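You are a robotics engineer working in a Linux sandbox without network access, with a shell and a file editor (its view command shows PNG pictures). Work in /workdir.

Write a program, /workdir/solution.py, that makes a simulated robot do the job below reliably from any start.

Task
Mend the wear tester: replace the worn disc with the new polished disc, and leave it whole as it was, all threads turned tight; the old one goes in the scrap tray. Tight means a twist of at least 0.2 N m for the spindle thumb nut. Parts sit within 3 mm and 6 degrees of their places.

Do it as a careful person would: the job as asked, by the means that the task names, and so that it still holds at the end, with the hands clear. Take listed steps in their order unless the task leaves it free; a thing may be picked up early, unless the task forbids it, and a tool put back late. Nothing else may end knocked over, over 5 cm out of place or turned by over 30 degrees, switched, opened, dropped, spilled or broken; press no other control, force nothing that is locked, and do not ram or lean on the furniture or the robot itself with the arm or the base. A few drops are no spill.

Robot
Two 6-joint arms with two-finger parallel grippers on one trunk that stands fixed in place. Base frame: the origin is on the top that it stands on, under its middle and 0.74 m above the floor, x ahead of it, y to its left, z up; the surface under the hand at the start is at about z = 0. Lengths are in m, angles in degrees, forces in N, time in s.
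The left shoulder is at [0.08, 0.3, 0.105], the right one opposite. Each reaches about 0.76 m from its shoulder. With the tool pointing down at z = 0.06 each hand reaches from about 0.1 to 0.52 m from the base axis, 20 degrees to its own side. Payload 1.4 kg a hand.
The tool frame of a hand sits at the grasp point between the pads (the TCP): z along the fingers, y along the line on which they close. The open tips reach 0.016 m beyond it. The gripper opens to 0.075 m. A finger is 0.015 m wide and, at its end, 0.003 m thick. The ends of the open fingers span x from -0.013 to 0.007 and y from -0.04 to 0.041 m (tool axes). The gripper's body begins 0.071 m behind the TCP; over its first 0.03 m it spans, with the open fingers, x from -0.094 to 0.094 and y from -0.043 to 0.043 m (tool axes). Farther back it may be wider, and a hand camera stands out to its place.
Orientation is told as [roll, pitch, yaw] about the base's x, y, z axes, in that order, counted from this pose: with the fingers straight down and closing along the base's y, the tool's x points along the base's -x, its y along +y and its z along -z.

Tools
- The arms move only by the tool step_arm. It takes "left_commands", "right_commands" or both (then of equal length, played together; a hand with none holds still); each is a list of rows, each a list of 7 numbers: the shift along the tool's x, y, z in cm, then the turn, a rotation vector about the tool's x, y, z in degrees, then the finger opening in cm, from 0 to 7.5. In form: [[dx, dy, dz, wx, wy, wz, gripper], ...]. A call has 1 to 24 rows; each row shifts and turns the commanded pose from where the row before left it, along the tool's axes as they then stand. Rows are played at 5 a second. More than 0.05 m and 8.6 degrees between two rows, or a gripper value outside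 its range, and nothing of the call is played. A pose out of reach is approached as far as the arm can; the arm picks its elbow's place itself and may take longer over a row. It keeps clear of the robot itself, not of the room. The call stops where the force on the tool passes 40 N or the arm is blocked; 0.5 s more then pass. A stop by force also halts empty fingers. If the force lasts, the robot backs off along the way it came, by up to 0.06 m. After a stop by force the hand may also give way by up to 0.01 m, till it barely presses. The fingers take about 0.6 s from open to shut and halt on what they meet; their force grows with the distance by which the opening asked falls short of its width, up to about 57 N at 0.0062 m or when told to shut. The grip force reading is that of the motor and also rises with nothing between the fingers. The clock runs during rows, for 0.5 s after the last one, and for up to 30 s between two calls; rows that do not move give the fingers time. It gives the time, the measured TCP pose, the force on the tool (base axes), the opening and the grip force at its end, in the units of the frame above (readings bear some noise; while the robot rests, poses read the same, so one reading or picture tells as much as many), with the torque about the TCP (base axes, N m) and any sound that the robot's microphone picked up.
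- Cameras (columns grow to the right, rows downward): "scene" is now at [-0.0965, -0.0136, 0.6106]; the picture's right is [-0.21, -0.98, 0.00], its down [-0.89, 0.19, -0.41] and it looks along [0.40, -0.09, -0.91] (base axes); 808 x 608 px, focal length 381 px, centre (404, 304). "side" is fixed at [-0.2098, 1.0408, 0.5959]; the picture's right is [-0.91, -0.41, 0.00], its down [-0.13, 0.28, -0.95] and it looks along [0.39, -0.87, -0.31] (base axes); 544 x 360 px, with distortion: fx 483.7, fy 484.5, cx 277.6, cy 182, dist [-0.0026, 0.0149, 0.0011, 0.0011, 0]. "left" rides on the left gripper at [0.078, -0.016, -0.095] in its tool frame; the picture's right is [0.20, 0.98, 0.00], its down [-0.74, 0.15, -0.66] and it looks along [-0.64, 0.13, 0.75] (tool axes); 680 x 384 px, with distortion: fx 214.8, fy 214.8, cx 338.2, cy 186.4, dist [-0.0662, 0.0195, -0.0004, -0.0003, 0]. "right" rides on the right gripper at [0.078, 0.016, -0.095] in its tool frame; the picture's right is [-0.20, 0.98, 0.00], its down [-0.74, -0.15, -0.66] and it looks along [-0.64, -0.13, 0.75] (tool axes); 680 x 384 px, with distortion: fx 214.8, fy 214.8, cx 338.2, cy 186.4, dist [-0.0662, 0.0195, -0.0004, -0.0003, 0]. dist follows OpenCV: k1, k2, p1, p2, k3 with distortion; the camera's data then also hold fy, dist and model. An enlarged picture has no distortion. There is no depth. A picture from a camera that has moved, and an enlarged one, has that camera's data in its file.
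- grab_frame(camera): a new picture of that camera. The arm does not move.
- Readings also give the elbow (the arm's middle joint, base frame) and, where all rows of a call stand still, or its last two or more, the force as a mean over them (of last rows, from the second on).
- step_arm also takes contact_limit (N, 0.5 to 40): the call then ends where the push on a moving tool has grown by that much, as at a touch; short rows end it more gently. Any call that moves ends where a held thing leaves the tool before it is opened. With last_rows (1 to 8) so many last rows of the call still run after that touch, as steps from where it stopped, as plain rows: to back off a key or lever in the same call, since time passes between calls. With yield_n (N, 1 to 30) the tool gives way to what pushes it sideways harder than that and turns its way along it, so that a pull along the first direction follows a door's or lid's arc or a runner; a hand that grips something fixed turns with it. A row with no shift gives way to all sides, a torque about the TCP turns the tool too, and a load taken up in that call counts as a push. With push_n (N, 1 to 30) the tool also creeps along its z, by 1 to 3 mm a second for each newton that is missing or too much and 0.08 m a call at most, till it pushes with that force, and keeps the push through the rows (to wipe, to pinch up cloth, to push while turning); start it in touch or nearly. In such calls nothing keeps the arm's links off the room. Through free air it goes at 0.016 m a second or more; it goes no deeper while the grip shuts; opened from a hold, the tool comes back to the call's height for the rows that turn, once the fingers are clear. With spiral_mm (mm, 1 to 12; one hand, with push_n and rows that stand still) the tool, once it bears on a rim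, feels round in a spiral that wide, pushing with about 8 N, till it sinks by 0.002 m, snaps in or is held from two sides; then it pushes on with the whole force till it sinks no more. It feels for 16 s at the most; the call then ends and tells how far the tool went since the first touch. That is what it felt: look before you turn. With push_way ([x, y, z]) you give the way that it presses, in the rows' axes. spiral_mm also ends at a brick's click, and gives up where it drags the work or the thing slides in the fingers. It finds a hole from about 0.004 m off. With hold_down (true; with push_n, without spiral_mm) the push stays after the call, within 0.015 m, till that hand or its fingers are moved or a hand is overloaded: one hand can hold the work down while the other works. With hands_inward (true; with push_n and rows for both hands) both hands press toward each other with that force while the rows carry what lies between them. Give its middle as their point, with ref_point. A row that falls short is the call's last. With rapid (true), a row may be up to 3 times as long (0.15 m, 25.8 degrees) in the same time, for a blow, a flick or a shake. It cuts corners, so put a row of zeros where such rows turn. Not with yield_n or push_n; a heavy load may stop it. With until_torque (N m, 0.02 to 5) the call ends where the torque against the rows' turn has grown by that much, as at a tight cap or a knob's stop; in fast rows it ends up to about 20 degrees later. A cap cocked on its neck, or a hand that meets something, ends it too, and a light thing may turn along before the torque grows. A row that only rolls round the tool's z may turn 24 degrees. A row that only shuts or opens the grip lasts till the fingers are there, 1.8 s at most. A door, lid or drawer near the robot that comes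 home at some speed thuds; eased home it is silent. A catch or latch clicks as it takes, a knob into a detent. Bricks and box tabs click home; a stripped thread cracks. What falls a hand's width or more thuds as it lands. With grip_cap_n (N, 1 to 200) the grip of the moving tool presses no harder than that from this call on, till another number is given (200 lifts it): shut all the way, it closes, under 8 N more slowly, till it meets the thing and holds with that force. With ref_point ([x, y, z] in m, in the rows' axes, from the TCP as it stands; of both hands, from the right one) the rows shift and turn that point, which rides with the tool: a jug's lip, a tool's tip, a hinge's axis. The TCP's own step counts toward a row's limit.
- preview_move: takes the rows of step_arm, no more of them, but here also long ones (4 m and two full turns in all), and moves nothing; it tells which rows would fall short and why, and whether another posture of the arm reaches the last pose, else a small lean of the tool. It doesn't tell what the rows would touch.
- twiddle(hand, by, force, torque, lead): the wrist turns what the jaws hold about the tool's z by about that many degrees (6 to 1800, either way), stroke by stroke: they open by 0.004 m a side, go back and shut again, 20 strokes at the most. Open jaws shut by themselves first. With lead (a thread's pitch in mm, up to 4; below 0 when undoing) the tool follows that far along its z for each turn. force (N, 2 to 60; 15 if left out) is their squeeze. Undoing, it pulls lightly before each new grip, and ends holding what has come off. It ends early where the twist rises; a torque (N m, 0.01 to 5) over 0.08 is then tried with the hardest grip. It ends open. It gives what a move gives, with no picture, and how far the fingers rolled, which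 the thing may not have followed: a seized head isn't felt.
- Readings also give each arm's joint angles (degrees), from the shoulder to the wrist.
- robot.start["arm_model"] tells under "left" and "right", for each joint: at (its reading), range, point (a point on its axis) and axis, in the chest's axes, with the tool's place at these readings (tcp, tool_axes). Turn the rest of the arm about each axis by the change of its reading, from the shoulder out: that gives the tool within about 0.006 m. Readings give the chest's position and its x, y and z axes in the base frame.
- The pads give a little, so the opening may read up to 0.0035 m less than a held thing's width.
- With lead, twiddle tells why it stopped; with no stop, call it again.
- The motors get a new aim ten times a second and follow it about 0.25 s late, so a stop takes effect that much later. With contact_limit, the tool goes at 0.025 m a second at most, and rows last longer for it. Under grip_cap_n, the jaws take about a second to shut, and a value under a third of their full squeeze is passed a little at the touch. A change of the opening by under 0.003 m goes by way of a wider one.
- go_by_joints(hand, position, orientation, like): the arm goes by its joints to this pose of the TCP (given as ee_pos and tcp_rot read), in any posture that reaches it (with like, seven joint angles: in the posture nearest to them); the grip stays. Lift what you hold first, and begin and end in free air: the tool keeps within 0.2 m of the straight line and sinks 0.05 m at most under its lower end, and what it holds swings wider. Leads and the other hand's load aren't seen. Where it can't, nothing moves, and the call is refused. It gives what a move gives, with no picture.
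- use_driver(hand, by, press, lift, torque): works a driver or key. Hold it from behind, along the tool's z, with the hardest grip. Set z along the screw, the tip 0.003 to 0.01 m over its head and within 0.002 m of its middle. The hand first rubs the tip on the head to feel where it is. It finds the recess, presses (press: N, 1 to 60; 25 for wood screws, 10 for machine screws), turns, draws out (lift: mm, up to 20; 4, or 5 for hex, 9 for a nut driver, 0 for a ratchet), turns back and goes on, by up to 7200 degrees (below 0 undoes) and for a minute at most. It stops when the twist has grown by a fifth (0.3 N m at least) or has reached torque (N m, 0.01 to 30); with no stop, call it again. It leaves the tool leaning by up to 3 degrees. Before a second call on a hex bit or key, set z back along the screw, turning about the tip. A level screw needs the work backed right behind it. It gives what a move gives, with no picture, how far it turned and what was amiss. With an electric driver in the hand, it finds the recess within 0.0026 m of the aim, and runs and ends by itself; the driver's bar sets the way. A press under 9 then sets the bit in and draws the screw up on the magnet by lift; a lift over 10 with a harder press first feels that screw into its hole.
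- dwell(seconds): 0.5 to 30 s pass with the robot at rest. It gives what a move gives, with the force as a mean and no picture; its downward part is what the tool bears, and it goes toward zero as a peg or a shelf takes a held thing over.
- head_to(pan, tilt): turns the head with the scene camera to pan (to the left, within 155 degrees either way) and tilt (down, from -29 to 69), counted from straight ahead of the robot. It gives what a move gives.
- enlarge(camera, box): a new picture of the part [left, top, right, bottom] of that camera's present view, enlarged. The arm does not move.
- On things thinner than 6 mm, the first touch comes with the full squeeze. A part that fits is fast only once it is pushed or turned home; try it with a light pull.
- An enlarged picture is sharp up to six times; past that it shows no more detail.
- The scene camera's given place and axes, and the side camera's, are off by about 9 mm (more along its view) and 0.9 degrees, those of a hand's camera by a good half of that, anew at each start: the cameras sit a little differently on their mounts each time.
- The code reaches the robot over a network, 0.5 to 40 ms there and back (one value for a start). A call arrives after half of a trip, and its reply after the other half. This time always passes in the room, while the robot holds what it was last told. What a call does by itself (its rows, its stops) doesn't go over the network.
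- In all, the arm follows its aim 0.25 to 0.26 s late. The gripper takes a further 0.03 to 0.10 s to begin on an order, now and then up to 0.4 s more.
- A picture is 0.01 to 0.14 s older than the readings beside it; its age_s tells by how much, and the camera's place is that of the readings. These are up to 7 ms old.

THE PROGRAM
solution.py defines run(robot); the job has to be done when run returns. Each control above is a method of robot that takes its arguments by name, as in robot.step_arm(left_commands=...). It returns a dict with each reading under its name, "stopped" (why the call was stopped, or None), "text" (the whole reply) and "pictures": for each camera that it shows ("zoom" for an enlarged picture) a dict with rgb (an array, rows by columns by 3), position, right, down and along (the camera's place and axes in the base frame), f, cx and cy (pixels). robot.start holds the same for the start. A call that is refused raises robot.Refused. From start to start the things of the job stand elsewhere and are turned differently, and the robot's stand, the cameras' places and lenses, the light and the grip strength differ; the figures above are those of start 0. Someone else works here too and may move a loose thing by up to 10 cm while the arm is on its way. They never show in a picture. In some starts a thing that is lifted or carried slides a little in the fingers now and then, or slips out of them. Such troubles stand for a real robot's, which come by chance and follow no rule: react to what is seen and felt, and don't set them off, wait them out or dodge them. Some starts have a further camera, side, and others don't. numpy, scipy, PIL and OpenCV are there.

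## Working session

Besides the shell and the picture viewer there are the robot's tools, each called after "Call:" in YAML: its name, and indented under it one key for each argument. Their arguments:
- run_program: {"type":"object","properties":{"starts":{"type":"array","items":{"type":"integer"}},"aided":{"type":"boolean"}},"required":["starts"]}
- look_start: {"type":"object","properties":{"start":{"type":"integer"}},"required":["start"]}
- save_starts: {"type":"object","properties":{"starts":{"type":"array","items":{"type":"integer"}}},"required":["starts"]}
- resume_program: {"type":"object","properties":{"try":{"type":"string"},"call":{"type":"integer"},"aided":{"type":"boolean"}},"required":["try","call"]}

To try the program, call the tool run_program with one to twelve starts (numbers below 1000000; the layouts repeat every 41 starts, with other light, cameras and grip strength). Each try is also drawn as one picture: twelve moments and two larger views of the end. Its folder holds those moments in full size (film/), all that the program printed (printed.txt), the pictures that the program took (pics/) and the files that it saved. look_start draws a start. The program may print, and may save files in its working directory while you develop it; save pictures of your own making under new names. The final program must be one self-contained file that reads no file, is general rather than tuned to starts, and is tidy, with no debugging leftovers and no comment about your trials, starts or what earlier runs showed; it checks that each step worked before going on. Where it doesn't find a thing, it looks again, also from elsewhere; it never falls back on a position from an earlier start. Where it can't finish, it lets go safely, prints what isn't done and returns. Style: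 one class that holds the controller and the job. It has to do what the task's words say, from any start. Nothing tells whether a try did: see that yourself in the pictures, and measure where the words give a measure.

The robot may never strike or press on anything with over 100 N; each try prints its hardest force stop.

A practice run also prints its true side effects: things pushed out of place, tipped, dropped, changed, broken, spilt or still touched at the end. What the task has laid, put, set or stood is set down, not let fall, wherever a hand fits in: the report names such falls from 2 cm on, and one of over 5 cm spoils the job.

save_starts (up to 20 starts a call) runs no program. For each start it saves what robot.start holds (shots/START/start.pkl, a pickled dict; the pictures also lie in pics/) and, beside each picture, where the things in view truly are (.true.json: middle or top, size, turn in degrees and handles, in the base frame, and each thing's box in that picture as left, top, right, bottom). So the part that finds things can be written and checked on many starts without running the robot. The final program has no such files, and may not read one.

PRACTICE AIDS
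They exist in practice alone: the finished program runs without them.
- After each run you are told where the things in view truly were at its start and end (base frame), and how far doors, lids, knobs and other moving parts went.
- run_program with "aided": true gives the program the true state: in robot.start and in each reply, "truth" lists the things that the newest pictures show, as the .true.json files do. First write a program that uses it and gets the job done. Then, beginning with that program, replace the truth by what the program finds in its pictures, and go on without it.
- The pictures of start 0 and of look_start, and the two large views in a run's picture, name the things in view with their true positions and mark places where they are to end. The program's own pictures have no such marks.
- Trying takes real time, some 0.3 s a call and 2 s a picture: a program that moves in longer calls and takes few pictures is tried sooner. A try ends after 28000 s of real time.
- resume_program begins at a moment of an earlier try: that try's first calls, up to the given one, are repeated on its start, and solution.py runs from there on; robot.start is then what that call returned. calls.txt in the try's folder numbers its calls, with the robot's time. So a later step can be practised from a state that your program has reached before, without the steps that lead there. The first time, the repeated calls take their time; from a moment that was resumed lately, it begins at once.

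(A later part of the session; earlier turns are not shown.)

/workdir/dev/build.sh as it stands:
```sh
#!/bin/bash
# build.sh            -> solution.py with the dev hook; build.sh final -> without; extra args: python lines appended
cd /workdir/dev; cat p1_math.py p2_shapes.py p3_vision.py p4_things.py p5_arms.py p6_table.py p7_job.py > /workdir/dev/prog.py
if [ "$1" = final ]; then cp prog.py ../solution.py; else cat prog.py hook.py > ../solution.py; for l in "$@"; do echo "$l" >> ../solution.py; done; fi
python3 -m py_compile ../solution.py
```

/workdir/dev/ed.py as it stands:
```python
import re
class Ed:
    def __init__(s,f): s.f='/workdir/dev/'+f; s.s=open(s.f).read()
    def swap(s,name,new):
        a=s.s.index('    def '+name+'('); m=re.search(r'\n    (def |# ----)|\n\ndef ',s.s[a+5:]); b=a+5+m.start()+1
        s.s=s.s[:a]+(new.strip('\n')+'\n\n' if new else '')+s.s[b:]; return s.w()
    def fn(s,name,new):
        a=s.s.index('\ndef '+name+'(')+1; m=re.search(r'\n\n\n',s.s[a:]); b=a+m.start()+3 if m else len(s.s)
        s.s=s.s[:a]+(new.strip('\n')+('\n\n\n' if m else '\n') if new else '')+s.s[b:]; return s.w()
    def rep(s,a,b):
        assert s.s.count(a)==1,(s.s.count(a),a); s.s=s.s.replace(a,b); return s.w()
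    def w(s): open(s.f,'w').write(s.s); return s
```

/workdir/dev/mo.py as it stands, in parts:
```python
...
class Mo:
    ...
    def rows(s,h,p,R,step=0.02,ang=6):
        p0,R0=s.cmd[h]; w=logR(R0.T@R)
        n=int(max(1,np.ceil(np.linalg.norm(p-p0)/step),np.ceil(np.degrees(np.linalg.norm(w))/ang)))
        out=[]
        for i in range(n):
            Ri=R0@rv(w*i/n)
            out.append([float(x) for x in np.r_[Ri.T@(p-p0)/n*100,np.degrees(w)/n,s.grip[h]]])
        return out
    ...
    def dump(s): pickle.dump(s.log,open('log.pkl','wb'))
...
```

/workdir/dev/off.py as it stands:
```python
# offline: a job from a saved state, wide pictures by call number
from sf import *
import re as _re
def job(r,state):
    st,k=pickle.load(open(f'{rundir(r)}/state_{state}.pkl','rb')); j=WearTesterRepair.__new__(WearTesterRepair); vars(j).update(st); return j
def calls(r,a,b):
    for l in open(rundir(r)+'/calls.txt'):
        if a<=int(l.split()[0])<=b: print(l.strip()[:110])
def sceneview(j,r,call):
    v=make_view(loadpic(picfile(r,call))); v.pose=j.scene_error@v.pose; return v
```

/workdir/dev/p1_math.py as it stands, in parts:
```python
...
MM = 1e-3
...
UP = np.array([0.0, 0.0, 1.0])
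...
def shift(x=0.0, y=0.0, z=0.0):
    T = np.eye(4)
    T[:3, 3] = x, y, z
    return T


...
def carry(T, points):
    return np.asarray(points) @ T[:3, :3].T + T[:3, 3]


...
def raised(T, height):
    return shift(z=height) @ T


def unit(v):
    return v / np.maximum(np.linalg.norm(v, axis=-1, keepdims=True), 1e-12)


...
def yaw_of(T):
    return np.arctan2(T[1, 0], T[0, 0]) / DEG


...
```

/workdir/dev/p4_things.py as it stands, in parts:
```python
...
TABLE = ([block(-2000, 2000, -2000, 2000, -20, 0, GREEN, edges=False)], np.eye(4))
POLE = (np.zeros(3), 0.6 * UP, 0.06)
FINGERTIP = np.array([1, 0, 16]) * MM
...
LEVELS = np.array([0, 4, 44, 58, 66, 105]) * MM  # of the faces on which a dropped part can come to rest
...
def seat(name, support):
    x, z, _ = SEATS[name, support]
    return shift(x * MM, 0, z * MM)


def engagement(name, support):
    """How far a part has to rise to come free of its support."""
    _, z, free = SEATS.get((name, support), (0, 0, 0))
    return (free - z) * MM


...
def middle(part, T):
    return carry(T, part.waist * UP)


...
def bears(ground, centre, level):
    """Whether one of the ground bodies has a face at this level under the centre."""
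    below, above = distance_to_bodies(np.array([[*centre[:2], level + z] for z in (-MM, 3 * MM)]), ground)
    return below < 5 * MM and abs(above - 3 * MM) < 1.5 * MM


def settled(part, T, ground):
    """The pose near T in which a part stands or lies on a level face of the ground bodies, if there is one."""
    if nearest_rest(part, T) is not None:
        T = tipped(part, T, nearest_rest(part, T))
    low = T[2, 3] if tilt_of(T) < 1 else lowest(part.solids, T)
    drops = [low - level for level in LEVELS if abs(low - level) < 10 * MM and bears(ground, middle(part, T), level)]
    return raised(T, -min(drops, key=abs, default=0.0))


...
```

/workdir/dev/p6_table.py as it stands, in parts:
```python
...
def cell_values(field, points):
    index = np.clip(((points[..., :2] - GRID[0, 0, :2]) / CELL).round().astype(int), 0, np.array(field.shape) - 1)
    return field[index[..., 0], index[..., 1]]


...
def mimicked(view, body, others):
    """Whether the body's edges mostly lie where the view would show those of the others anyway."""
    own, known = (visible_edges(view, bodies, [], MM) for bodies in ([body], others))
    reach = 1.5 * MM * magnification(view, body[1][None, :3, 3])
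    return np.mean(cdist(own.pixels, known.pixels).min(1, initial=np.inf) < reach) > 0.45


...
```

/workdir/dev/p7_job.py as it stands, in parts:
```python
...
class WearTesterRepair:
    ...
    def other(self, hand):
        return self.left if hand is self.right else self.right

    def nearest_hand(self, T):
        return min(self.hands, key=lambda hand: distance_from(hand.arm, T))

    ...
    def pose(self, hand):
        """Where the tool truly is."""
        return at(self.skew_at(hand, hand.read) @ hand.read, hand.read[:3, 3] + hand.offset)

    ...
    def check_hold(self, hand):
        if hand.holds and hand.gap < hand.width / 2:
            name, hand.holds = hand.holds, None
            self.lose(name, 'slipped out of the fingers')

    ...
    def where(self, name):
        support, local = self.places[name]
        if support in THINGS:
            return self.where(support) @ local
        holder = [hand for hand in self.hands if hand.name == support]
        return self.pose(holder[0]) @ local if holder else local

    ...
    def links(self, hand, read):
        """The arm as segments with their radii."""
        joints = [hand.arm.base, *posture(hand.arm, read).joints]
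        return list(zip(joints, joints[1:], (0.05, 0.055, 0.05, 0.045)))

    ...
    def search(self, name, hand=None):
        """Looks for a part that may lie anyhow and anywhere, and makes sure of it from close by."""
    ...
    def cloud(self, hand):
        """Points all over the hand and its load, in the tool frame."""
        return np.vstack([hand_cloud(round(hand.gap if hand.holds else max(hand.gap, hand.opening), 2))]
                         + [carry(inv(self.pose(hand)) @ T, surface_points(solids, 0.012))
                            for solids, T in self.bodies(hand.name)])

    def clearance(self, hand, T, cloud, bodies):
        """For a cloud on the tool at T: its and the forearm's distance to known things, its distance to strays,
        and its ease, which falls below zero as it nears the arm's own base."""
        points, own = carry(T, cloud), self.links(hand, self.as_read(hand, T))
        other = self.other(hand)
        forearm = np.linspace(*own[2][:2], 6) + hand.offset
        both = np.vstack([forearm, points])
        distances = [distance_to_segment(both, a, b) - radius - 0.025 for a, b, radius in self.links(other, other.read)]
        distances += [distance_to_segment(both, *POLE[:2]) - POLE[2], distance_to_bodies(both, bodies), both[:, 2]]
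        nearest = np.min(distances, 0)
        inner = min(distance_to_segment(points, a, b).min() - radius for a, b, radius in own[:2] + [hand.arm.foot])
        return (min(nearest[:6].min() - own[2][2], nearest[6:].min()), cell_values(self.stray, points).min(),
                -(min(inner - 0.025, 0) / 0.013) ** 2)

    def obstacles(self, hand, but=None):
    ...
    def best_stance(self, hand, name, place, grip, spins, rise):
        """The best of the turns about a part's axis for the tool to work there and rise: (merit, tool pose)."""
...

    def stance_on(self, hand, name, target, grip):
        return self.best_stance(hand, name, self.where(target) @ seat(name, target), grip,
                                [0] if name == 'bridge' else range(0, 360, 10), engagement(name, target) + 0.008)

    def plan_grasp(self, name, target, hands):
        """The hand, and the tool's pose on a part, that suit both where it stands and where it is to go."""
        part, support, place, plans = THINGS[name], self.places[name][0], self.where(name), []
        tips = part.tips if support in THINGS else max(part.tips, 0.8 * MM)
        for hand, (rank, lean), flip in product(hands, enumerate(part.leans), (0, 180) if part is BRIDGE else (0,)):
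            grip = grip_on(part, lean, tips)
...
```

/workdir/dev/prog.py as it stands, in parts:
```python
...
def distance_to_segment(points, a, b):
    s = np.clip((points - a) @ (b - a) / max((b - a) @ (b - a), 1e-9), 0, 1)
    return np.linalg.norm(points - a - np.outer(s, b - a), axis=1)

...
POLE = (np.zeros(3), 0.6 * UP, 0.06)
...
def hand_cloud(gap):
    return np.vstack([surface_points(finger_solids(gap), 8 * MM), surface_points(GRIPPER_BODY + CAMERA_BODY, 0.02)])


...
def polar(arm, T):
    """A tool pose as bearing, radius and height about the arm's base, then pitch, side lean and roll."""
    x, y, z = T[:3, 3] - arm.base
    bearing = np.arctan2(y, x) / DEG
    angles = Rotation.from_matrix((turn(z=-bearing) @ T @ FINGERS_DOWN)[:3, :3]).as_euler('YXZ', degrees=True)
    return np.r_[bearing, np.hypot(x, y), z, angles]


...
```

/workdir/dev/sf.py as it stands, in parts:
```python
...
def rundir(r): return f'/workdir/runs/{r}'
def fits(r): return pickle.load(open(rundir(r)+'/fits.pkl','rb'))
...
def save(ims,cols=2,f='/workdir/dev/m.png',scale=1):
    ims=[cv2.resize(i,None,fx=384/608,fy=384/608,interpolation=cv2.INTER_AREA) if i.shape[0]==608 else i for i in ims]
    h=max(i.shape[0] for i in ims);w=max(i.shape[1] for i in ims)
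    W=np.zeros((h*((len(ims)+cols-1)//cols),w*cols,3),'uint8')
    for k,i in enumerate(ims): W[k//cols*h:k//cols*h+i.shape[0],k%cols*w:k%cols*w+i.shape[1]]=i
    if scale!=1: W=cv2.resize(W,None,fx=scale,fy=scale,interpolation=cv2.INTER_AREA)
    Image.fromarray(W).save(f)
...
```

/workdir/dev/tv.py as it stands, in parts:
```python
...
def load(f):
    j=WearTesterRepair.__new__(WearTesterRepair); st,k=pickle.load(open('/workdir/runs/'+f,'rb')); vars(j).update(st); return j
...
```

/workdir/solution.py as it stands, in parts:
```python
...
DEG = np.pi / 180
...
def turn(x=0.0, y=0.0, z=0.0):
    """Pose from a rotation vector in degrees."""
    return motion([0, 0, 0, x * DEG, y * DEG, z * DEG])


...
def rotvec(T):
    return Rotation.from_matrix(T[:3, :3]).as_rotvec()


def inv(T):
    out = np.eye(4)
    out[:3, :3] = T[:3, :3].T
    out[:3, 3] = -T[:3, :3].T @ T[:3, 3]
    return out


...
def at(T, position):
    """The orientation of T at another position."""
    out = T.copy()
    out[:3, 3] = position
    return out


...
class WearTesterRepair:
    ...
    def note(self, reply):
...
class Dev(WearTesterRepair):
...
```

```bash
cd /workdir/runs; sed -i 's/< reach) > 0.45/< reach) > 0.55/' ../dev/p6_table.py; for d in 02[1-9]_*; do if grep -q "the bridge slipped" $d/log.txt 2>/dev/null; then echo "## $d $(grep -c 'TEST DROP' $d/log.txt) $(grep -E 'Not done' $d/printed.txt | cut -c1-60)"; grep -E "bridge slipped|found (bridge|pin)|^== pin|bridge is not" $d/log.txt | cut -c1-140 | head -7; fi; done; echo; for d in 02[0-9]_*; do grep -H "slipped" $d/printed.txt | head -1 | sed "s/.printed.txt:Setback://; s/slipped out of the fingers//" | tr '\n' ' '; grep -q slipped $d/printed.txt && echo "test=$(grep -c 'TEST DROP' $d/log.txt)"; done | grep "test=0"
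```

```text
## 021_start6 0 Not done: bridge to tester; weight to pin
!! #350 the bridge slipped out of the fingers
  #354 found bridge table [ 0.07 -0.59  0.  ] truth [0.066, -0.585, 0.012] tilt 0
!! #380 the bridge is not where it was
  #412 found bridge lost [ 0.359 -0.133  0.093] truth [0.358, -0.132, 0.105] tilt 0
  #444 found bridge lost [ 0.359 -0.133  0.093] truth [0.358, -0.132, 0.105] tilt 0
  #476 found bridge lost [ 0.359 -0.133  0.093] truth [0.358, -0.132, 0.105] tilt 0
## 022_start18 1 
!! #40 the bridge slipped out of the fingers
  #48 found bridge table mid [ 0.21  -0.162  0.012] tilt 0 yaw 105 | truth [0.203, -0.145, 0.022] tilt 99 yaw -77.0
## 022_start19 2 
!! #42 the bridge slipped out of the fingers
  #61 found bridge table mid [ 0.38  -0.285  0.012] tilt 0 yaw -72 | truth [0.375, -0.285, 0.04] tilt 24 yaw -56.0
## 022_start3 2 
!! #60 the bridge slipped out of the fingers
  #84 found bridge lost mid [ 0.293 -0.137  0.168] tilt 2 yaw -86 | truth [0.264, -0.145, 0.014] tilt 90 yaw -87.0
  #100 found bridge table mid [ 0.559 -0.424  0.012] tilt 0 yaw -10 | truth [0.264, -0.145, 0.014] tilt 90 yaw -87.0
## 022_start8 1 
!! #38 the bridge slipped out of the fingers
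  #43 found bridge tester mid [ 0.322 -0.101  0.105] tilt 0 yaw -114 | truth [0.331, -0.108, 0.105] tilt 0 yaw -114.0
## 024_start18 1 Not done: bridge to table; nut to table; washer to table; wo
!! #40 the bridge slipped out of the fingers
  #49 found bridge table mid [ 0.185 -0.131  0.016] tilt 90 yaw -84 | truth [0.173, -0.119, 0.014] tilt 90 yaw -84.0
  #56 found pin table mid [ 0.16  -0.149  0.014] tilt 81 yaw -170 | truth [0.166, -0.135, 0.013] tilt 91 yaw -84.0
## 024_start19 1 Not done: bridge to table; nut to table; washer to table; wo
!! #41 the bridge slipped out of the fingers
  #51 found bridge table mid [ 0.24  -0.164  0.062] tilt 174 yaw -50 | truth [0.241, -0.161, 0.055] tilt 129 yaw -49.0
  #55 found pin bridge mid [ 0.244 -0.179 -0.007] tilt 175 yaw -40 | truth [0.223, -0.197, 0.03] tilt 124 yaw -40.0
== pin -> table #55 t=80.3
== pin -> table #57 t=92.8
== pin -> table #59 t=98.2
== pin -> table #61 t=102.5
## 024_start23 1 
!! #40 the bridge slipped out of the fingers
  #45 found bridge tester mid [ 0.352 -0.085  0.099] tilt 0 yaw -81 | truth [0.361, -0.082, 0.105] tilt 0 yaw -80.0
  #48 found pin bridge mid [ 0.356 -0.099  0.128] tilt 4 yaw -82 | truth [0.365, -0.097, 0.117] tilt 2 yaw -81.0
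## 024_start3 1 
!! #42 the bridge slipped out of the fingers
  #52 found bridge table mid [ 0.282 -0.132  0.066] tilt 90 yaw -88 | truth [0.274, -0.136, 0.054] tilt 137 yaw -87.0
  #62 found pin table mid [ 0.293 -0.121  0.014] tilt 81 yaw 24 | truth [0.258, -0.153, 0.037] tilt 134 yaw -64.0
!! #65 the bridge is not where it was
  #75 found bridge table mid [ 0.286 -0.13   0.048] tilt 167 yaw 91 | truth [0.274, -0.136, 0.054] tilt 137 yaw -87.0
## 024_start7 1 
!! #43 the bridge slipped out of the fingers
  #55 found bridge table mid [ 0.315 -0.176  0.018] tilt 180 yaw 11 | truth [0.325, -0.158, 0.012] tilt 0 yaw -168.0
  #63 found pin table mid [0.306 0.018 0.058] tilt 81 yaw 126 | truth [0.308, -0.163, 0.051] tilt 4 yaw -167.0
!! #71 the bridge is not where it was
  #83 found bridge table mid [ 0.321 -0.177  0.018] tilt 180 yaw -169 | truth [0.324, -0.158, 0.012] tilt 0 yaw -168.0
## 024_start8 1 Not done: bridge to table; nut to table; washer to table; wo
!! #40 the bridge slipped out of the fingers
  #49 found bridge table mid [ 0.383 -0.208  0.015] tilt 90 yaw -126 | truth [0.4, -0.222, 0.014] tilt 90 yaw -125.0
  #56 found pin table mid [ 0.338 -0.191  0.014] tilt 81 yaw 146 | truth [0.4, -0.241, 0.013] tilt 93 yaw -126.0
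## 025_start102 0 Not done: nut to table; washer to table; worn disc to tray; 
!! #38 the bridge slipped out of the fingers
  #43 found bridge tester mid [ 0.184 -0.003  0.099] tilt 0 yaw -68 | truth None tilt None yaw None
  #46 found pin bridge mid [ 0.19  -0.015  0.126] tilt 4 yaw -55 | truth None tilt None yaw None
## 027_start18 1 
!! #43 the bridge slipped out of the fingers
  #52 found bridge table mid [ 0.185 -0.131  0.014] tilt 90 yaw -83 | truth [0.172, -0.121, 0.014] tilt 90 yaw -83.0
  #55 found pin bridge mid [ 0.159 -0.153  0.014] tilt 90 yaw -83 | truth [0.167, -0.137, 0.013] tilt 91 yaw -84.0
== pin -> table #55 t=99.3
!! #388 the bridge slipped out of the fingers
  #397 found bridge table mid [ 0.304 -0.427  0.012] tilt 8 yaw 134 | truth [0.302, -0.416, 0.012] tilt 0 yaw 134.0
== pin -> bridge #421 t=670.5
## 027_start19 1 
!! #44 the bridge slipped out of the fingers
  #49 found bridge tester mid [ 0.298 -0.115  0.099] tilt 0 yaw -49 | truth [0.295, -0.114, 0.105] tilt 0 yaw -49.0
  #52 found pin bridge mid [ 0.308 -0.124  0.128] tilt 4 yaw -57 | truth [0.305, -0.125, 0.117] tilt 3 yaw -57.0
## 027_start3 1 Not done (the bridge is nowhere to be seen): bridge to teste
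!! #367 the bridge slipped out of the fingers
  #404 found bridge lost mid [ 0.209 -0.191  0.057] tilt 2 yaw -86 | truth [0.195, -0.208, 0.016] tilt 21 yaw -85.0
## 027_start5 1 Not done (too many setbacks): bridge to tester; weight to pi
!! #349 the bridge slipped out of the fingers
  #362 found bridge table mid [0.379 0.296 0.015] tilt 82 yaw 64 | truth [0.028, -0.569, 0.012] tilt 0 yaw 85.0
  #416 found pin table mid [ 0.182 -0.161  0.014] tilt 81 yaw -38 | truth [0.029, -0.556, 0.051] tilt 3 yaw 90.0
## 027_start8 1 Not done (the pin is nowhere to be seen): bridge to table; n
!! #42 the bridge slipped out of the fingers
  #51 found bridge table mid [ 0.383 -0.228  0.016] tilt 90 yaw -124 | truth [0.4, -0.239, 0.014] tilt 92 yaw -124.0
  #137 found pin lost mid [ 0.298 -0.19   0.217] tilt 6 yaw -125 | truth [0.404, -0.26, 0.013] tilt 95 yaw -124.0
## 029_start2 1 
!! #44 the bridge slipped out of the fingers
  #54 found bridge table mid [ 0.277 -0.151  0.05 ] tilt 0 yaw -93 | truth [0.287, -0.137, 0.056] tilt 0 yaw -93.0
  #58 found pin bridge mid [ 0.273 -0.164  0.105] tilt 4 yaw -91 | truth [0.284, -0.152, 0.095] tilt 4 yaw -91.0
## 029_start3 1 
!! #347 the bridge slipped out of the fingers
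  #356 found bridge table mid [ 0.217 -0.199  0.006] tilt 0 yaw -86 | truth [0.213, -0.205, 0.012] tilt 0 yaw -87.0
  #359 found pin bridge mid [ 0.219 -0.212  0.063] tilt 4 yaw -86 | truth [0.216, -0.218, 0.051] tilt 4 yaw -86.0
## 029_start5 1 
!! #346 the bridge slipped out of the fingers
  #357 found bridge table mid [ 0.035 -0.568  0.006] tilt 0 yaw 85 | truth [0.032, -0.57, 0.012] tilt 0 yaw 85.0
  #360 found pin bridge mid [ 0.037 -0.557  0.061] tilt 5 yaw 80 | truth [0.033, -0.558, 0.051] tilt 3 yaw 79.0
## 029_start8 1 Not done (too many setbacks): bridge to table; nut to table;
!! #43 the bridge slipped out of the fingers
  #52 found bridge table mid [ 0.379 -0.225  0.017] tilt 90 yaw -128 | truth [0.395, -0.236, 0.014] tilt 90 yaw -127.0
  #55 found pin bridge mid [ 0.392 -0.254  0.016] tilt 93 yaw -128 | truth [0.394, -0.254, 0.013] tilt 93 yaw -126.0
== pin -> table #55 t=103.9
!! #81 the bridge is not where it was
  #91 found bridge table mid [ 0.079 -0.561  0.019] tilt 128 yaw -51 | truth [0.077, -0.573, 0.014] tilt 90 yaw -51.0
## 029_start9 1 
!! #338 the bridge slipped out of the fingers
  #355 found bridge table mid [ 0.129 -0.558  0.006] tilt 0 yaw -42 | truth [0.125, -0.585, 0.012] tilt 0 yaw -43.0
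  #358 found pin bridge mid [ 0.14  -0.566  0.063] tilt 3 yaw -52 | truth [0.136, -0.593, 0.051] tilt 3 yaw -54.0

020_start6 the weight  test=0
021_start1 the weight  test=0
021_start15 the nut  test=0
021_start6 the bridge  test=0
021_start7 the nut  test=0
025_start102 the bridge  test=0
025_start107 the weight  test=0
026_start151 the nut  test=0
026_start153 the weight  test=0
026_start154 the nut  test=0
027_start7 the worn disc  test=0
028_start5 the nut  test=0
028_start7 the worn disc  test=0
```

```bash
cd /workdir/dev; grep -nE '^==|!!|found|examined|plan|STOP|parking|touch|travel|descend' ../runs/029_start12/log.txt | cut -c1-260 | sed -n '28,90p'
```

```text
111:  parking [ 25 206  21   0   0 -30] 0->0 cpu 0.5
112:  #142 travel right [ 25 206  61   0   0 -30] cpu 0.4 gaps [40. 20.] from [43. 68.] to [40. 28.] n 35
113:  #143 descend z 32.9 calls 1 miss[0.1 0.0 1.6|0.2 0.0 -0.1] trim[-1.0 -0.2 -1.4|0.1 0.3 -0.0] F[-1.2, 0.5, 1.2]
114:  #145 touch high 0.4 off[0.5 -0.3 0.7|-0.2 -0.1 0.1]
117:== washer -> table #148 t=255.4
118:  plan merit 10.4 right [ 51 345  83   0   0  22] w 28 down 0->0 cpu 0.1
119:  #149 travel right [ 51 345 124   0   0  22] cpu 0.2 gaps [26. 14.] from [18. 32.] to [ 26. 103.] n 21
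121:  #151 descend z 95.7 calls 1 miss[-0.1 0.2 1.1|0.1 -0.2 -0.0] trim[-2.8 0.1 -1.8|0.1 0.3 0.2] F[-0.3, 0.4, 1.0]
123:  #153 descend z 82.8 calls 1 miss[1.0 0.2 -0.1|0.1 -0.2 0.1] trim[-2.9 0.3 -0.7|0.2 0.0 0.2] F[1.6, 2.2, 1.1]
126:  parking [-90 281  16   2   0   0] 0->0 cpu 0.5
127:!! TEST DROP ('washer', 'table') #158
128:!! #159 the washer slipped out of the fingers
129:!! back off #159
131:== washer -> table #161 t=279.4
132:  #162 travel right [ 51 344 158  -3   0   0] cpu 0.0 gaps [ 44. 101.] from [ 95. 109.] to [ 44. 103.] n 8
142:  #167 travel right [ 60 331 118   0   0   0] cpu 0.0 gaps [ 20. 131.] from [ 46. 102.] to [ 20. 135.] n 4
148:  #169 examined mid [ 0.226 -0.013  0.048] tilt 0 yaw -2 |  truth [0.217, -0.008, 0.048] tilt 0 yaw -91.0
149:  #169 found washer table mid [ 0.226 -0.013  0.048] tilt 0 yaw -2 | truth [0.217, -0.008, 0.048] tilt 0 yaw -91.0
150:  plan merit 10.6 right [ 60 331  62  -7  -7 -46] w 28 down 0->0 cpu 0.7
152:  #170 travel right [ 61 328  94  -6  -7 -47] cpu 0.1 gaps [ 15. 118.] from [ 21. 138.] to [ 15. 130.] n 10
155:  #173 descend z 75.7 calls 1 miss[-0.9 1.7 -1.8|-0.3 -0.2 0.3] trim[0.1 -2.1 -0.4|-0.0 -0.1 -0.3] F[0.3, 1.7, 1.3]
158:  #176 descend z 62.2 calls 1 miss[-0.4 -0.5 -0.6|-0.0 0.5 0.1] trim[-0.7 -0.4 -2.2|-0.3 -0.3 0.0] F[0.4, -0.1, -0.1]
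161:  parking [-40 293  19 -10   0   0] 0->0 cpu 0.4
162:  #182 travel right [-40 293  59 -10   0   0] cpu 1.7 gaps [18.  4.] from [ 19. 133.] to [40. 40.] n 40
163:  #183 descend z 31.0 calls 1 miss[-0.0 -0.4 -0.1|0.0 0.0 -0.0] trim[-0.5 -0.8 -2.7|0.3 -0.1 -0.1] F[0.2, 0.3, 0.7]
164:  #186 touch high -1.9 off[0.2 -0.3 -1.5|-0.1 -0.1 -0.1]
167:== worn disc -> tray #189 t=320.1
168:  plan merit 7.1 right [ 51 342  74 -10   2  12] w 58 down 0->0 cpu 0.7
169:  #191 travel right [ 51 342 124 -10   2  12] cpu 2.1 gaps [32. -8.] from [19. 40.] to [ 32. 108.] n 38
171:  #193 descend z 87.5 calls 1 miss[0.9 -0.0 -2.7|-0.1 0.6 0.1] trim[-1.4 -1.2 0.5|0.4 -0.0 0.2] F[-0.1, -0.3, 0.3]
173:  #195 descend z 74.0 calls 1 miss[0.1 -1.0 -0.6|-0.2 -0.2 -0.5] trim[-0.5 -1.3 -2.1|0.4 0.5 0.3] F[-0.9, -0.1, 1.0]
177:  #199 travel right [ 81 467  70 -10  -5 -27] cpu 1.2 gaps [15. 28.] from [ 21. 111.] to [16. 28.] n 16
180:  #202 descend z 54.3 calls 1 miss[0.3 -0.4 -1.7|0.1 0.6 0.2] trim[-0.2 0.7 11.5|1.6 -0.4 0.0] F[0.8, 6.0, -0.5]
182:  #205 descend z 45.3 calls 2 miss[0.2 0.6 0.1|0.2 -0.0 0.0] trim[0.1 2.4 6.3|1.5 0.1 -0.0] F[-1.6, -3.6, -1.8]
183:  #207 step_arm {} STOP None {'right hand out of reach, approached as far as the arm can': "row 4 (row 4: the arm would meet the robot's body; short by 0.004 m and 0.0 degrees)"} F[-0.9, 3.0, 1.8] M[-0.15, -0.14, -0.01] gap 0.0564
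184:!! #207 the right arm was stopped on its way
185:!! back off #207
186:== worn disc -> tray #208 t=354.5
188:  #209 travel right [ 81 478  70  -9  -6 -38] cpu 0.2 gaps [12. 20.] from [14. 27.] to [12. 20.] n 3
191:  #212 step_arm {} STOP None {'right hand out of reach, approached as far as the arm can': "row 3 (row 3: the arm would meet the robot's body; short by 0.004 m and 0.0 degrees)"} F[1.2, 4.4, -2.4] M[-0.04, 0.04, 0.05] gap 0.0564
192:!! #212 the right arm was stopped on its way
193:!! back off #212
194:== worn disc -> tray #213 t=364.8
196:  #214 travel right [ 82 474  71  -9  -6 -38] cpu 1.0 gaps [ 8. 16.] from [10. 20.] to [11. 16.] n 3
199:  #217 descend z 54.5 calls 1 miss[0.4 -0.3 -2.2|0.1 0.1 0.2] trim[1.4 -0.2 -0.9|-0.1 -0.0 -0.0] F[1.0, 3.0, -1.3]
201:  #219 step_arm {} STOP None {'right hand out of reach, approached as far as the arm can': "row 1 (row 1: the arm would meet the robot's body; short by 0.004 m and 0.0 degrees)"} F[0.2, 3.5, -1.4] M[-0.02, 0.05, -0.02] gap 0.0564
202:!! #219 the right arm was stopped on its way
203:!! back off #219
204:== worn disc -> tray #220 t=372.0
205:  #221 travel right [ 81 461  71  -9  -6 -37] cpu 0.0 gaps [22. 29.] from [10. 16.] to [22. 29.] n 3
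208:  #224 descend z 54.4 calls 1 miss[0.1 0.2 -2.0|-0.4 0.1 -0.3] trim[0.6 -0.0 1.4|-0.1 0.2 -0.1] F[1.4, 8.4, -0.7]
210:  #227 descend z 45.4 calls 2 miss[-0.6 0.5 2.3|0.2 -0.1 -0.1] trim[-0.8 -0.3 -2.6|-0.9 0.4 -0.1] F[0.1, 3.1, -0.3]
211:  #231 touch high 3.5 off[0.5 0.2 4.4|0.4 0.1 -0.2]
215:== new disc -> tester #235 t=386.3
```

```bash
cd /workdir/dev; cat > t41.py <<'EOF'
from off import *
r='029_start12'; F=fits(r)
import glob
print(sorted(glob.glob(rundir(r)+'/state_*')))
for st in (208,213,220):
    j=job(r,st); h=j.right
    T=j.pose(h); Tr=h.read
    print(st,'pose',polar(h.arm,T).round(3),'read',polar(h.arm,Tr).round(3),'xyz',Tr[:3,3].round(3),'tray',j.where('tray')[:3,3].round(3),round(yaw_of(j.where('tray'))))
    for nm,TT in (('read-12',raised(Tr,-0.04)),):
        pts=carry(TT,j.cloud(h)); own=j.links(h,TT); o=j.left
        print('  hand to left links',[round((distance_to_segment(pts,a,b).min()-rad)*1e3) for a,b,rad in j.links(o,o.read)],'left foot',round((distance_to_segment(pts,*o.arm.foot[:2]).min()-o.arm.foot[2])*1e3),'pole',round((distance_to_segment(pts,*POLE[:2]).min()-POLE[2])*1e3))
        print('  links to pole',[round((distance_to_segment(np.linspace(a,b,20),*POLE[:2]).min()-rad-POLE[2])*1e3) for a,b,rad in own], 'joints',np.round([b for a,b,_ in own],3).tolist())
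        print('  min x of hand',pts[pts[:,0].argmin()].round(3),'max y',pts[pts[:,1].argmax()].round(3))
EOF
python3 t41.py; ls ../runs/029_start12/film | head -20
```

```text
['/workdir/runs/029_start12/state_13.pkl', '/workdir/runs/029_start12/state_148.pkl', '/workdir/runs/029_start12/state_161.pkl', '/workdir/runs/029_start12/state_189.pkl', '/workdir/runs/029_start12/state_208.pkl', '/workdir/runs/029_start12/state_213.pkl', '/workdir/runs/029_start12/state_220.pkl', '/workdir/runs/029_start12/state_235.pkl', '/workdir/runs/029_start12/state_31.pkl', '/workdir/runs/029_start12/state_54.pkl']
208 pose [ 8.0256e+01  4.7500e-01  6.4000e-02 -1.0495e+01 -3.9870e+00 -2.6640e+01] read [ 8.2456e+01  4.8000e-01  7.0000e-02 -1.3455e+01  2.3700e-01 -3.3932e+01] xyz [0.123 0.176 0.07 ] tray [0.139 0.167 0.   ] 3
  hand to left links [41, 35, 144, 254] left foot -30 pole 34
  links to pole [178, 22, 4, 105] joints [[0.064, -0.28, 0.105], [0.098, -0.095, 0.29], [0.145, 0.152, 0.272], [0.148, 0.169, 0.2]]
  min x of hand [0.025 0.101 0.138] max y [0.149 0.258 0.119]
213 pose [ 81.509   0.476   0.106  -9.05   -5.62  -37.894] read [ 83.708   0.482   0.113 -11.849  -1.369 -45.055] xyz [0.113 0.179 0.113] tray [0.135 0.164 0.   ] 3
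  hand to left links [47, 29, 107, 230] left foot -10 pole 25
  links to pole [177, 16, -1, 103] joints [[0.063, -0.28, 0.105], [0.095, -0.09, 0.285], [0.137, 0.157, 0.316], [0.139, 0.172, 0.243]]
  min x of hand [0.006 0.125 0.185] max y [0.154 0.258 0.16 ]
220 pose [ 81.735   0.474   0.104  -9.742  -5.833 -38.144] read [ 83.963   0.479   0.112 -12.608  -1.817 -45.372] xyz [0.11  0.176 0.112] tray [0.135 0.165 0.   ] 3
  hand to left links [49, 30, 107, 235] left foot -11 pole 20
  links to pole [177, 19, -3, 97] joints [[0.063, -0.28, 0.105], [0.093, -0.097, 0.292], [0.133, 0.151, 0.314], [0.136, 0.167, 0.242]]
  min x of hand [0.002 0.122 0.182] max y [0.151 0.254 0.16 ]
00_0s.png
01_7s.png
02_26s.png
03_46s.png
04_75s.png
05_97s.png
06_135s.png
07_173s.png
08_217s.png
09_266s.png
10_317s.png
11_387s.png
```

```bash
cd /workdir/dev; rm -f m.png; python3 -c "
from PIL import Image
a=Image.open('../runs/029_start12/film/11_387s.png'); b=Image.open('../start0/pics/000_side.png'); print(a.size,b.size)
W=Image.new('RGB',(a.width+b.width,max(a.height,b.height))); W.paste(a,(0,0)); W.paste(b,(a.width,0)); W.save('m.png')"
```

```text
(640, 400) (544, 360)
```

View /workdir/dev/m.png

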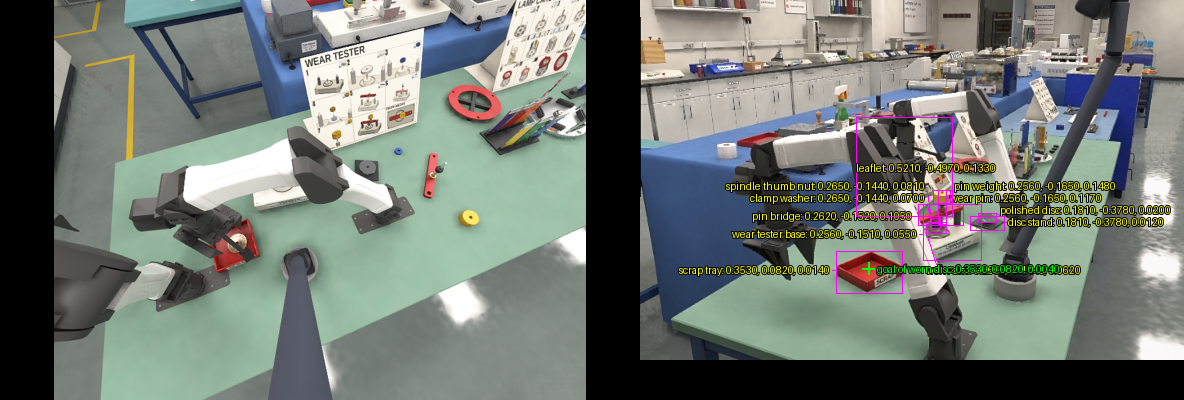

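```bash
cd /workdir/dev; ./build.sh; cat >> ../solution.py <<'EOF'


def run(robot):
    job = Dev.__new__(Dev); st, k = _pk.load(open('/workdir/runs/029_start12/state_208.pkl', 'rb')); vars(job).update(st); job.robot = robot; job.note(robot.start)
    h = job.right; out = []
    for dz, dx, dy, roll in product((0.02, 0.06), (-0.02, 0.0, 0.02, 0.04), (-0.03, -0.015, 0, 0.015), (-50, 0, 50, 100)):
        T = at(turn(z=roll) @ h.read, (0.13 + dx, 0.17 + dy, dz))
        up = at(T, (0.25, 0.1, 0.1)); rows = []
        for A, B in ((h.aim, up), (up, T)):
            s = inv(A) @ B; rows.append([float(v) for v in (*s[:3, 3] * 100, *rotvec(s) / DEG, 0)])
        r = robot.preview_move(right_commands=rows)
        out.append((T, r['text']))
    _pk.dump((out, job.left.read), open('prev.pkl', 'wb'))
    print(out[0][1][:300]); print(out[-1][1][:300])
EOF
grep -n "^20[6-9] " ../runs/029_start12/calls.txt | cut -c1-100
```

```text
206:206 351.2 s step_arm
207:207 352.5 s step_arm
208:208 354.5 s step_arm
209:209 356.1 s step_arm
```

Call:
resume_program:
  try: "029_start12"
  call: 208

```text
start 12: the program ran to its end; ended at 357 s after 128 calls; force stops 0; side effects: wear old is still touched; picture: runs/030_start12/film.png
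truly, at the start (base frame, m): wear tester base middle [0.262, -0.04, 0.055], turned -97.0 degrees; polished disc middle [0.232, -0.324, 0.02], turned -116.0 degrees; clamp washer middle [0.268, -0.03, 0.07], turned -97.0 degrees; pin bridge middle [0.267, -0.038, 0.105], turned -97.0 degrees; wear pin middle [0.265, -0.053, 0.117], turned -97.0 degrees; pin weight middle [0.265, -0.053, 0.148], turned -97.0 degrees; spindle thumb nut middle [0.268, -0.03, 0.081], turned -97.0 degrees; worn disc middle [0.268, -0.03, 0.062], turned -97.0 degrees; scrap tray floor top [0.129, 0.166, 0.004], turned -88.0 degrees; disc stand middle [0.232, -0.324, 0.012], turned -116.0 degrees; leaflet middle [0.456, -0.402, 0.133], turned -89.0 degrees; scrap tray middle [0.129, 0.166, 0.014], turned -88.0 degrees
truly, at the end (base frame, m): wear tester base middle [0.262, -0.04, 0.055], turned -97.0 degrees; polished disc middle [0.232, -0.324, 0.02], turned -116.0 degrees; clamp washer middle [0.264, -0.472, 0.004], turned -144.0 degrees; pin bridge middle [0.133, -0.525, 0.012], turned 140.0 degrees; wear pin middle [0.119, -0.515, 0.051], turned 140.0 degrees; pin weight middle [-0.05, -0.537, 0.012], turned 100.0 degrees; spindle thumb nut middle [0.23, -0.209, 0.008], turned -139.0 degrees; worn disc middle [0.134, 0.17, 0.051], turned -108.0 degrees; scrap tray floor top [0.129, 0.166, 0.004], turned -88.0 degrees; scrap tray middle [0.129, 0.166, 0.014], turned -88.0 degrees
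every row is in reach
right hand would fall short: row 1, 2 (row 1: joint 4 at its end (1 is at the shoulder); short by 0.046 m and 31.0 degrees; no clear posture reaches the last pose from here; it does with the tool turned by [12.0, -8.0, -3.0] degrees about the base axes)
```

```bash
cd /workdir/dev; cat > t42.py <<'EOF'
from off import *
out,lread=pickle.load(open('/workdir/runs/030_start12/prev.pkl','rb'))
j=job('029_start12',208); h=j.right; o=j.left
rows=[]
for T,txt in out:
    pts=carry(T,hand_cloud(0.06)); own=j.links(h,T)
    L=[round((distance_to_segment(pts,a,b).min()-rad)*1e3) for a,b,rad in j.links(o,o.read)][:2]
    foot=round((distance_to_segment(pts,*o.arm.foot[:2]).min()-o.arm.foot[2])*1e3)
    pole=round((distance_to_segment(pts,*POLE[:2]).min()-POLE[2])*1e3)
    fp=round((distance_to_segment(np.linspace(*own[2][:2],20),*POLE[:2]).min()-own[2][2]-POLE[2])*1e3)
    m=_m=__import__('re').search(r'row 2: (.*?short by [\d.]+)',txt)
    if 'joint' in txt and not m: continue
    rows.append((foot,T[:3,3].round(3),round(polar(h.arm,T)[5]),L,pole,fp,m[1][-40:] if m else txt[:30]))
for r in sorted(rows,key=lambda r:r[0]): print(*r)
EOF
python3 t42.py | head -100
```

```text
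-47 [0.11  0.185 0.02 ] -36 [26, 21] 32 -4 ld meet the robot's body; short by 0.018
-40 [0.11  0.185 0.02 ] 14 [5, -2] 59 -8 ld meet the robot's body; short by 0.025
-37 [0.11 0.17 0.02] -35 [39, 33] 20 -3 ld meet the robot's body; short by 0.008
-28 [0.11 0.17 0.02] 14 [20, 12] 51 -7 ld meet the robot's body; short by 0.015
-28 [0.13  0.185 0.02 ] -33 [37, 33] 45 7 ld meet the robot's body; short by 0.004
-26 [0.11  0.155 0.02 ] -35 [50, 44] 10 -1 every row is in reach
-25 [0.11  0.185 0.02 ] -85 [32, 31] 73 -11 ld meet the robot's body; short by 0.007
-25 [0.13  0.185 0.02 ] 16 [8, 1] 76 3 ld meet the robot's body; short by 0.011
-24 [0.11 0.17 0.02] -85 [46, 46] 58 -10 every row is in reach
-24 [0.11  0.185 0.06 ] -36 [33, 17] 32 -4 ld meet the robot's body; short by 0.013
-22 [0.13 0.17 0.02] -33 [49, 45] 34 9 every row is in reach
-19 [0.11  0.155 0.02 ] -84 [61, 60] 43 -9 every row is in reach
-19 [0.11 0.17 0.06] -35 [46, 29] 20 -3 every row is in reach
-19 [0.11  0.185 0.06 ] 14 [19, -12] 59 -8 ld meet the robot's body; short by 0.005
-17 [0.13 0.17 0.02] 16 [23, 15] 68 4 ld meet the robot's body; short by 0.004
-16 [0.11  0.155 0.02 ] 14 [34, 26] 44 -6 every row is in reach
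-13 [0.11 0.14 0.02] -35 [62, 56] -2 0 every row is in reach
-13 [0.13  0.155 0.02 ] -33 [62, 57] 22 11 every row is in reach
-12 [0.13  0.185 0.06 ] -33 [43, 31] 45 7 every row is in reach
-10 [0.11 0.14 0.02] -84 [75, 74] 28 -7 every row is in reach
-10 [0.11  0.155 0.06 ] -35 [59, 42] 10 -1 every row is in reach
-10 [0.11 0.17 0.06] 14 [32, 2] 51 -7 every row is in reach
-9 [0.15  0.185 0.02 ] -31 [51, 46] 58 18 every row is in reach
-9 [0.11  0.185 0.06 ] -85 [36, 23] 73 -11 every row is in reach
-9 [0.13  0.185 0.06 ] 16 [23, -6] 76 3 every row is in reach
-8 [0.15  0.185 0.02 ] 18 [15, 9] 93 14 every row is in reach
-8 [0.11 0.17 0.06] -85 [51, 37] 58 -10 every row is in reach
-8 [0.13 0.17 0.06] -33 [55, 42] 34 9 every row is in reach
-6 [0.13  0.155 0.02 ] 17 [38, 29] 63 6 every row is in reach
-5 [0.13  0.185 0.02 ] -82 [39, 37] 73 1 every row is in reach
-5 [0.15 0.17 0.02] -31 [62, 57] 47 20 every row is in reach
-4 [0.13 0.17 0.02] -82 [53, 51] 58 2 every row is in reach
-4 [0.17  0.185 0.02 ] -78 [41, 37] 82 24 every row is in reach
-4 [0.11  0.155 0.06 ] -84 [65, 51] 43 -9 every row is in reach
-3 [0.11 0.14 0.02] 14 [49, 40] 39 -4 every row is in reach
-2 [0.13 0.14 0.02] -32 [74, 69] 11 13 every row is in reach
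-2 [0.15  0.185 0.02 ] -80 [43, 37] 76 13 every row is in reach
-2 [0.17 0.17 0.02] -77 [56, 52] 68 26 every row is in reach
-2 [0.13 0.17 0.06] 16 [36, 7] 68 4 every row is in reach
-1 [0.13  0.155 0.02 ] -82 [67, 65] 43 4 every row is in reach
-1 [0.15 0.17 0.02] 19 [29, 22] 87 15 every row is in reach
-1 [0.13  0.155 0.06 ] -33 [67, 53] 22 11 every row is in reach
0 [0.15 0.17 0.02] -80 [58, 52] 62 15 every row is in reach
0 [0.11 0.14 0.06] -35 [70, 53] -2 0 every row is in reach
1 [0.17  0.155 0.02 ] -77 [71, 66] 54 29 every row is in reach
1 [0.11  0.155 0.06 ] 14 [44, 17] 44 -6 every row is in reach
3 [0.15  0.155 0.02 ] -30 [73, 69] 35 22 every row is in reach
3 [0.11 0.14 0.06] -84 [80, 66] 28 -7 every row is in reach
3 [0.15  0.185 0.06 ] -31 [55, 45] 58 18 every row is in reach
4 [0.15  0.155 0.02 ] -79 [72, 66] 47 17 every row is in reach
5 [0.13 0.14 0.02] 17 [53, 44] 58 8 every row is in reach
5 [0.15  0.185 0.06 ] 18 [29, 6] 93 14 d (1 is at the shoulder); short by 0.012
6 [0.13 0.14 0.02] -82 [81, 79] 28 6 every row is in reach
7 [0.15  0.155 0.02 ] 19 [43, 35] 82 17 every row is in reach
7 [0.13  0.185 0.06 ] -82 [43, 26] 73 1 every row is in reach
7 [0.15 0.17 0.06] -31 [67, 56] 47 20 every row is in reach
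8 [0.17 0.14 0.02] -77 [86, 81] 41 31 every row is in reach
8 [0.13  0.155 0.06 ] 17 [48, 21] 63 6 every row is in reach
8 [0.13 0.17 0.06] -82 [57, 40] 58 2 every row is in reach
9 [0.13 0.14 0.06] -32 [80, 65] 11 13 every row is in reach
11 [0.15 0.14 0.02] -79 [87, 81] 33 19 every row is in reach
11 [0.17  0.185 0.02 ] -29 [65, 61] 71 29 every row is in reach
11 [0.17  0.185 0.02 ] 21 [26, 21] 111 24 every row is in reach
11 [0.13  0.155 0.06 ] -82 [71, 55] 43 4 every row is in reach
11 [0.15 0.17 0.06] 19 [40, 17] 87 15 every row is in reach
12 [0.15 0.14 0.02] -30 [85, 80] 24 25 every row is in reach
13 [0.15  0.155 0.06 ] -30 [78, 66] 35 22 every row is in reach
14 [0.17 0.17 0.02] -28 [76, 71] 60 31 every row is in reach
14 [0.11 0.14 0.06] 14 [58, 31] 39 -4 every row is in reach
16 [0.17 0.17 0.02] 21 [38, 32] 105 26 every row is in reach
17 [0.15 0.14 0.02] 19 [57, 49] 78 19 every row is in reach
17 [0.13 0.14 0.06] -82 [85, 69] 28 6 every row is in reach
20 [0.17  0.155 0.02 ] -28 [86, 82] 48 34 every row is in reach
20 [0.13 0.14 0.06] 17 [62, 35] 58 8 every row is in reach
20 [0.15  0.155 0.06 ] 19 [53, 30] 82 17 every row is in reach
20 [0.17  0.185 0.06 ] -29 [68, 59] 71 29 every row is in reach
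21 [0.15 0.14 0.06] -30 [90, 77] 24 25 every row is in reach
21 [0.17  0.185 0.06 ] 21 [38, 21] 111 24 d (1 is at the shoulder); short by 0.032
22 [0.17  0.155 0.02 ] 21 [51, 45] 101 28 every row is in reach
23 [0.17 0.17 0.06] -28 [79, 70] 60 31 every row is in reach
25 [0.15 0.17 0.06] -80 [64, 41] 62 15 every row is in reach
25 [0.15  0.185 0.06 ] -80 [49, 27] 76 13 every row is in reach
26 [0.17 0.17 0.06] 21 [49, 30] 105 26 every row is in reach
28 [0.17 0.14 0.02] -28 [97, 93] 37 36 every row is in reach
28 [0.15  0.155 0.06 ] -79 [78, 55] 47 17 every row is in reach
28 [0.17  0.155 0.06 ] -28 [90, 80] 48 34 every row is in reach
30 [0.15 0.14 0.06] 19 [66, 43] 78 19 every row is in reach
31 [0.17 0.14 0.02] 22 [64, 57] 98 31 every row is in reach
33 [0.15 0.14 0.06] -79 [92, 70] 33 19 every row is in reach
34 [0.17  0.155 0.06 ] 21 [60, 41] 101 28 every row is in reach
35 [0.17 0.14 0.06] -28 [101, 91] 37 36 every row is in reach
35 [0.17  0.185 0.06 ] -78 [48, 27] 82 24 every row is in reach
37 [0.17 0.17 0.06] -77 [62, 41] 68 26 every row is in reach
40 [0.17  0.155 0.06 ] -77 [77, 55] 54 29 every row is in reach
42 [0.17 0.14 0.06] 22 [72, 53] 98 31 every row is in reach
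44 [0.17 0.14 0.06] -77 [92, 70] 41 31 every row is in reach
```

```bash
cd /workdir/dev; cat > e_12.py <<'EOF'
from ed import Ed
j=Ed('p7_job.py'); t=Ed('p4_things.py')
t.rep("POLE = (np.zeros(3), 0.6 * UP, 0.06)","POLE = (np.zeros(3), np.array([-0.1, 0, 0.6]), 0.06)  # bears the head")
j.rep('''        and its ease, which falls below zero as it nears the arm's own base."""''','''        and its ease, which falls below zero as it nears the arm's own base or the other's foot."""''')
j.rep('''        return (min(nearest[:6].min() - own[2][2], nearest[6:].min()), cell_values(self.stray, points).min(),
                -(min(inner - 0.025, 0) / 0.013) ** 2)
''','''        foot = distance_to_segment(points - hand.offset, *other.arm.foot[:2]).min() - other.arm.foot[2]
        return (min(nearest[:6].min() - own[2][2], nearest[6:].min()), cell_values(self.stray, points).min(),
                -(min(inner - 0.025, foot, 0) / 0.013) ** 2)
''')
j.swap('stance_on','''
    def stance_on(self, hand, name, target, grip):
        place = self.where(target) @ seat(name, target)
        if target == 'tray':  # where the tray stands by an arm's foot, its far side is used
            away = (place[:3, 3] - self.nearest_hand(place).arm.base) * (1, 1, 0)
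            place = shift(*unit(away) * np.clip(0.17 - np.linalg.norm(away), 0, 12 * MM)) @ place
        return self.best_stance(hand, name, place, grip, [0] if name == 'bridge' else range(0, 360, 10),
                                engagement(name, target) + 0.008)
''')
t.rep('''    drops = [low - level for level in LEVELS if abs(low - level) < 10 * MM and bears(ground, middle(part, T), level)]
    return raised(T, -min(drops, key=abs, default=0.0))''','''    drops = [low - level for level in LEVELS if abs(low - level) < 10 * MM and bears(ground, middle(part, T), level)]
    return raised(T, -min(drops, key=abs, default=min(low, 0.0)))''')
EOF
python3 e_12.py; ./build.sh; cat tplan.py; python3 - <<'EOF'
import json,glob,numpy as np
R=[]
for k in range(41):
    f=glob.glob(f'/workdir/shots/{k}/pics/*scene*.true.json')
    if not f: continue
    d=json.load(open(f[0])); d=d if isinstance(d,list) else d.get('things',d)
    T={t['name']:t for t in d}
    g=lambda n:np.array(T[n].get('centre',T[n].get('top')))[:2] if n in T else np.array([np.nan]*2)
    tr,st,te=g('scrap tray'),g('disc stand'),g('wear tester base')
    L,Rr=np.array([.06,.3]),np.array([.06,-.3])
    R.append((k,*[round(float(np.linalg.norm(a-b)),2) for a,b in((tr,L),(tr,Rr),(st,Rr),(te,Rr),(te,L))]))
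print('layout tray-L tray-R stand-R tester-R tester-L'); print('; '.join(' '.join(map(str,r)) for r in R))
EOF
```

```text
# offline planning check on the saved starts
import sys,pickle,time
from prog import *
from geo import S,truth
def pv(h,T): return str(np.round(polar(h.arm,T)*(1,1e3,1e3,1,1,1)).astype(int)[[0,1,3,5]]).replace('  ',' ')
def mk(s):
    d=pickle.load(open(f'/workdir/shots/{s}/start.pkl','rb')); T=truth(s)
    j=WearTesterRepair(NS(start=d)); j.picture=lambda c,b=None:d['pictures'][c]
    for n,tn in(('tester','worn disc'),('tray','scrap tray'),('stand','disc stand')): j.places[n]=('table',shift(*T[tn]['centre'][:2])@turn(z=T[tn]['yaw']))
    j.survey(); return j
def one(s):
    t0=time.time(); j=mk(s); out=f'{s}:'
    for n,t in STEPS:
        j.right.read=from_polar(j.right.arm,[-40,.2,.21,-20,0,0])
        p=j.plan(n,t); m,h,grip=p.merit-2,p.hand,p.grasp; G=j.where(n)@grip; out+=f' {n[:3]}{h.name[0] if n=="worn disc" else ""} {m:.1f}'+(pv(h,G) if m<5 else '')
        if t=='table':
            j.assign(n,h.name,inv(grip)); P=j.parking(h,n,resting_grip(THINGS[n],inv(grip))); j.assign(n,'table',P@inv(grip)); out+='P%d,%d,%d'%tuple(polar(h.arm,P)[[0,1,5]]*(1,1e3,1))
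        else: j.assign(n,t,seat(n,t))
    return out+' %.0fs'%(time.time()-t0)
if __name__=='__main__':
  from multiprocessing import Pool
  for l in Pool(4).imap(one,[int(a) for a in sys.argv[1:]] or S): print(l,flush=True)
layout tray-L tray-R stand-R tester-R tester-L
0 0.37 0.48 0.14 0.25 0.49; 1 0.26 0.44 0.37 0.34 0.47; 2 0.33 0.55 0.26 0.31 0.52; 3 0.28 0.46 0.48 0.34 0.5; 4 0.3 0.55 0.3 0.3 0.39; 5 0.31 0.64 0.16 0.3 0.41; 6 0.25 0.49 0.12 0.34 0.53; 7 0.32 0.61 0.17 0.34 0.35; 8 0.29 0.48 0.21 0.33 0.49; 9 0.31 0.54 0.28 0.28 0.45; 10 0.36 0.57 0.28 0.34 0.49; 11 0.35 0.48 0.18 0.23 0.51; 12 0.15 0.47 0.17 0.33 0.4; 13 0.23 0.48 0.14 0.23 0.5; 15 0.25 0.49 0.15 0.33 0.45; 16 0.41 0.56 0.28 0.36 0.34; 17 0.38 0.53 0.16 0.24 0.44; 18 0.25 0.43 0.37 0.3 0.48; 19 0.46 0.57 0.31 0.3 0.48; 20 0.29 0.63 0.25 0.33 0.33; 21 0.34 0.51 0.31 0.3 0.49; 22 0.47 0.55 0.26 0.22 0.43; 23 0.29 0.54 0.17 0.37 0.49; 24 0.31 0.53 0.2 0.29 0.47; 25 0.42 0.66 0.32 0.32 0.41; 26 0.24 0.58 0.22 0.35 0.43; 27 0.32 0.5 0.18 0.27 0.46; 28 0.27 0.44 0.45 0.28 0.56; 29 0.26 0.44 0.49 0.31 0.55; 30 0.19 0.46 0.23 0.29 0.42; 31 0.23 0.52 0.16 0.33 0.41; 32 0.26 0.38 0.37 0.34 0.48; 33 0.33 0.5 0.21 0.32 0.48; 34 0.29 0.5 0.17 0.24 0.47; 35 0.47 0.54 0.2 0.23 0.49; 36 0.32 0.5 0.25 0.28 0.46; 37 0.19 0.53 0.23 0.31 0.37; 38 0.45 0.63 0.24 0.31 0.38; 39 0.35 0.51 0.13 0.28 0.36
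```

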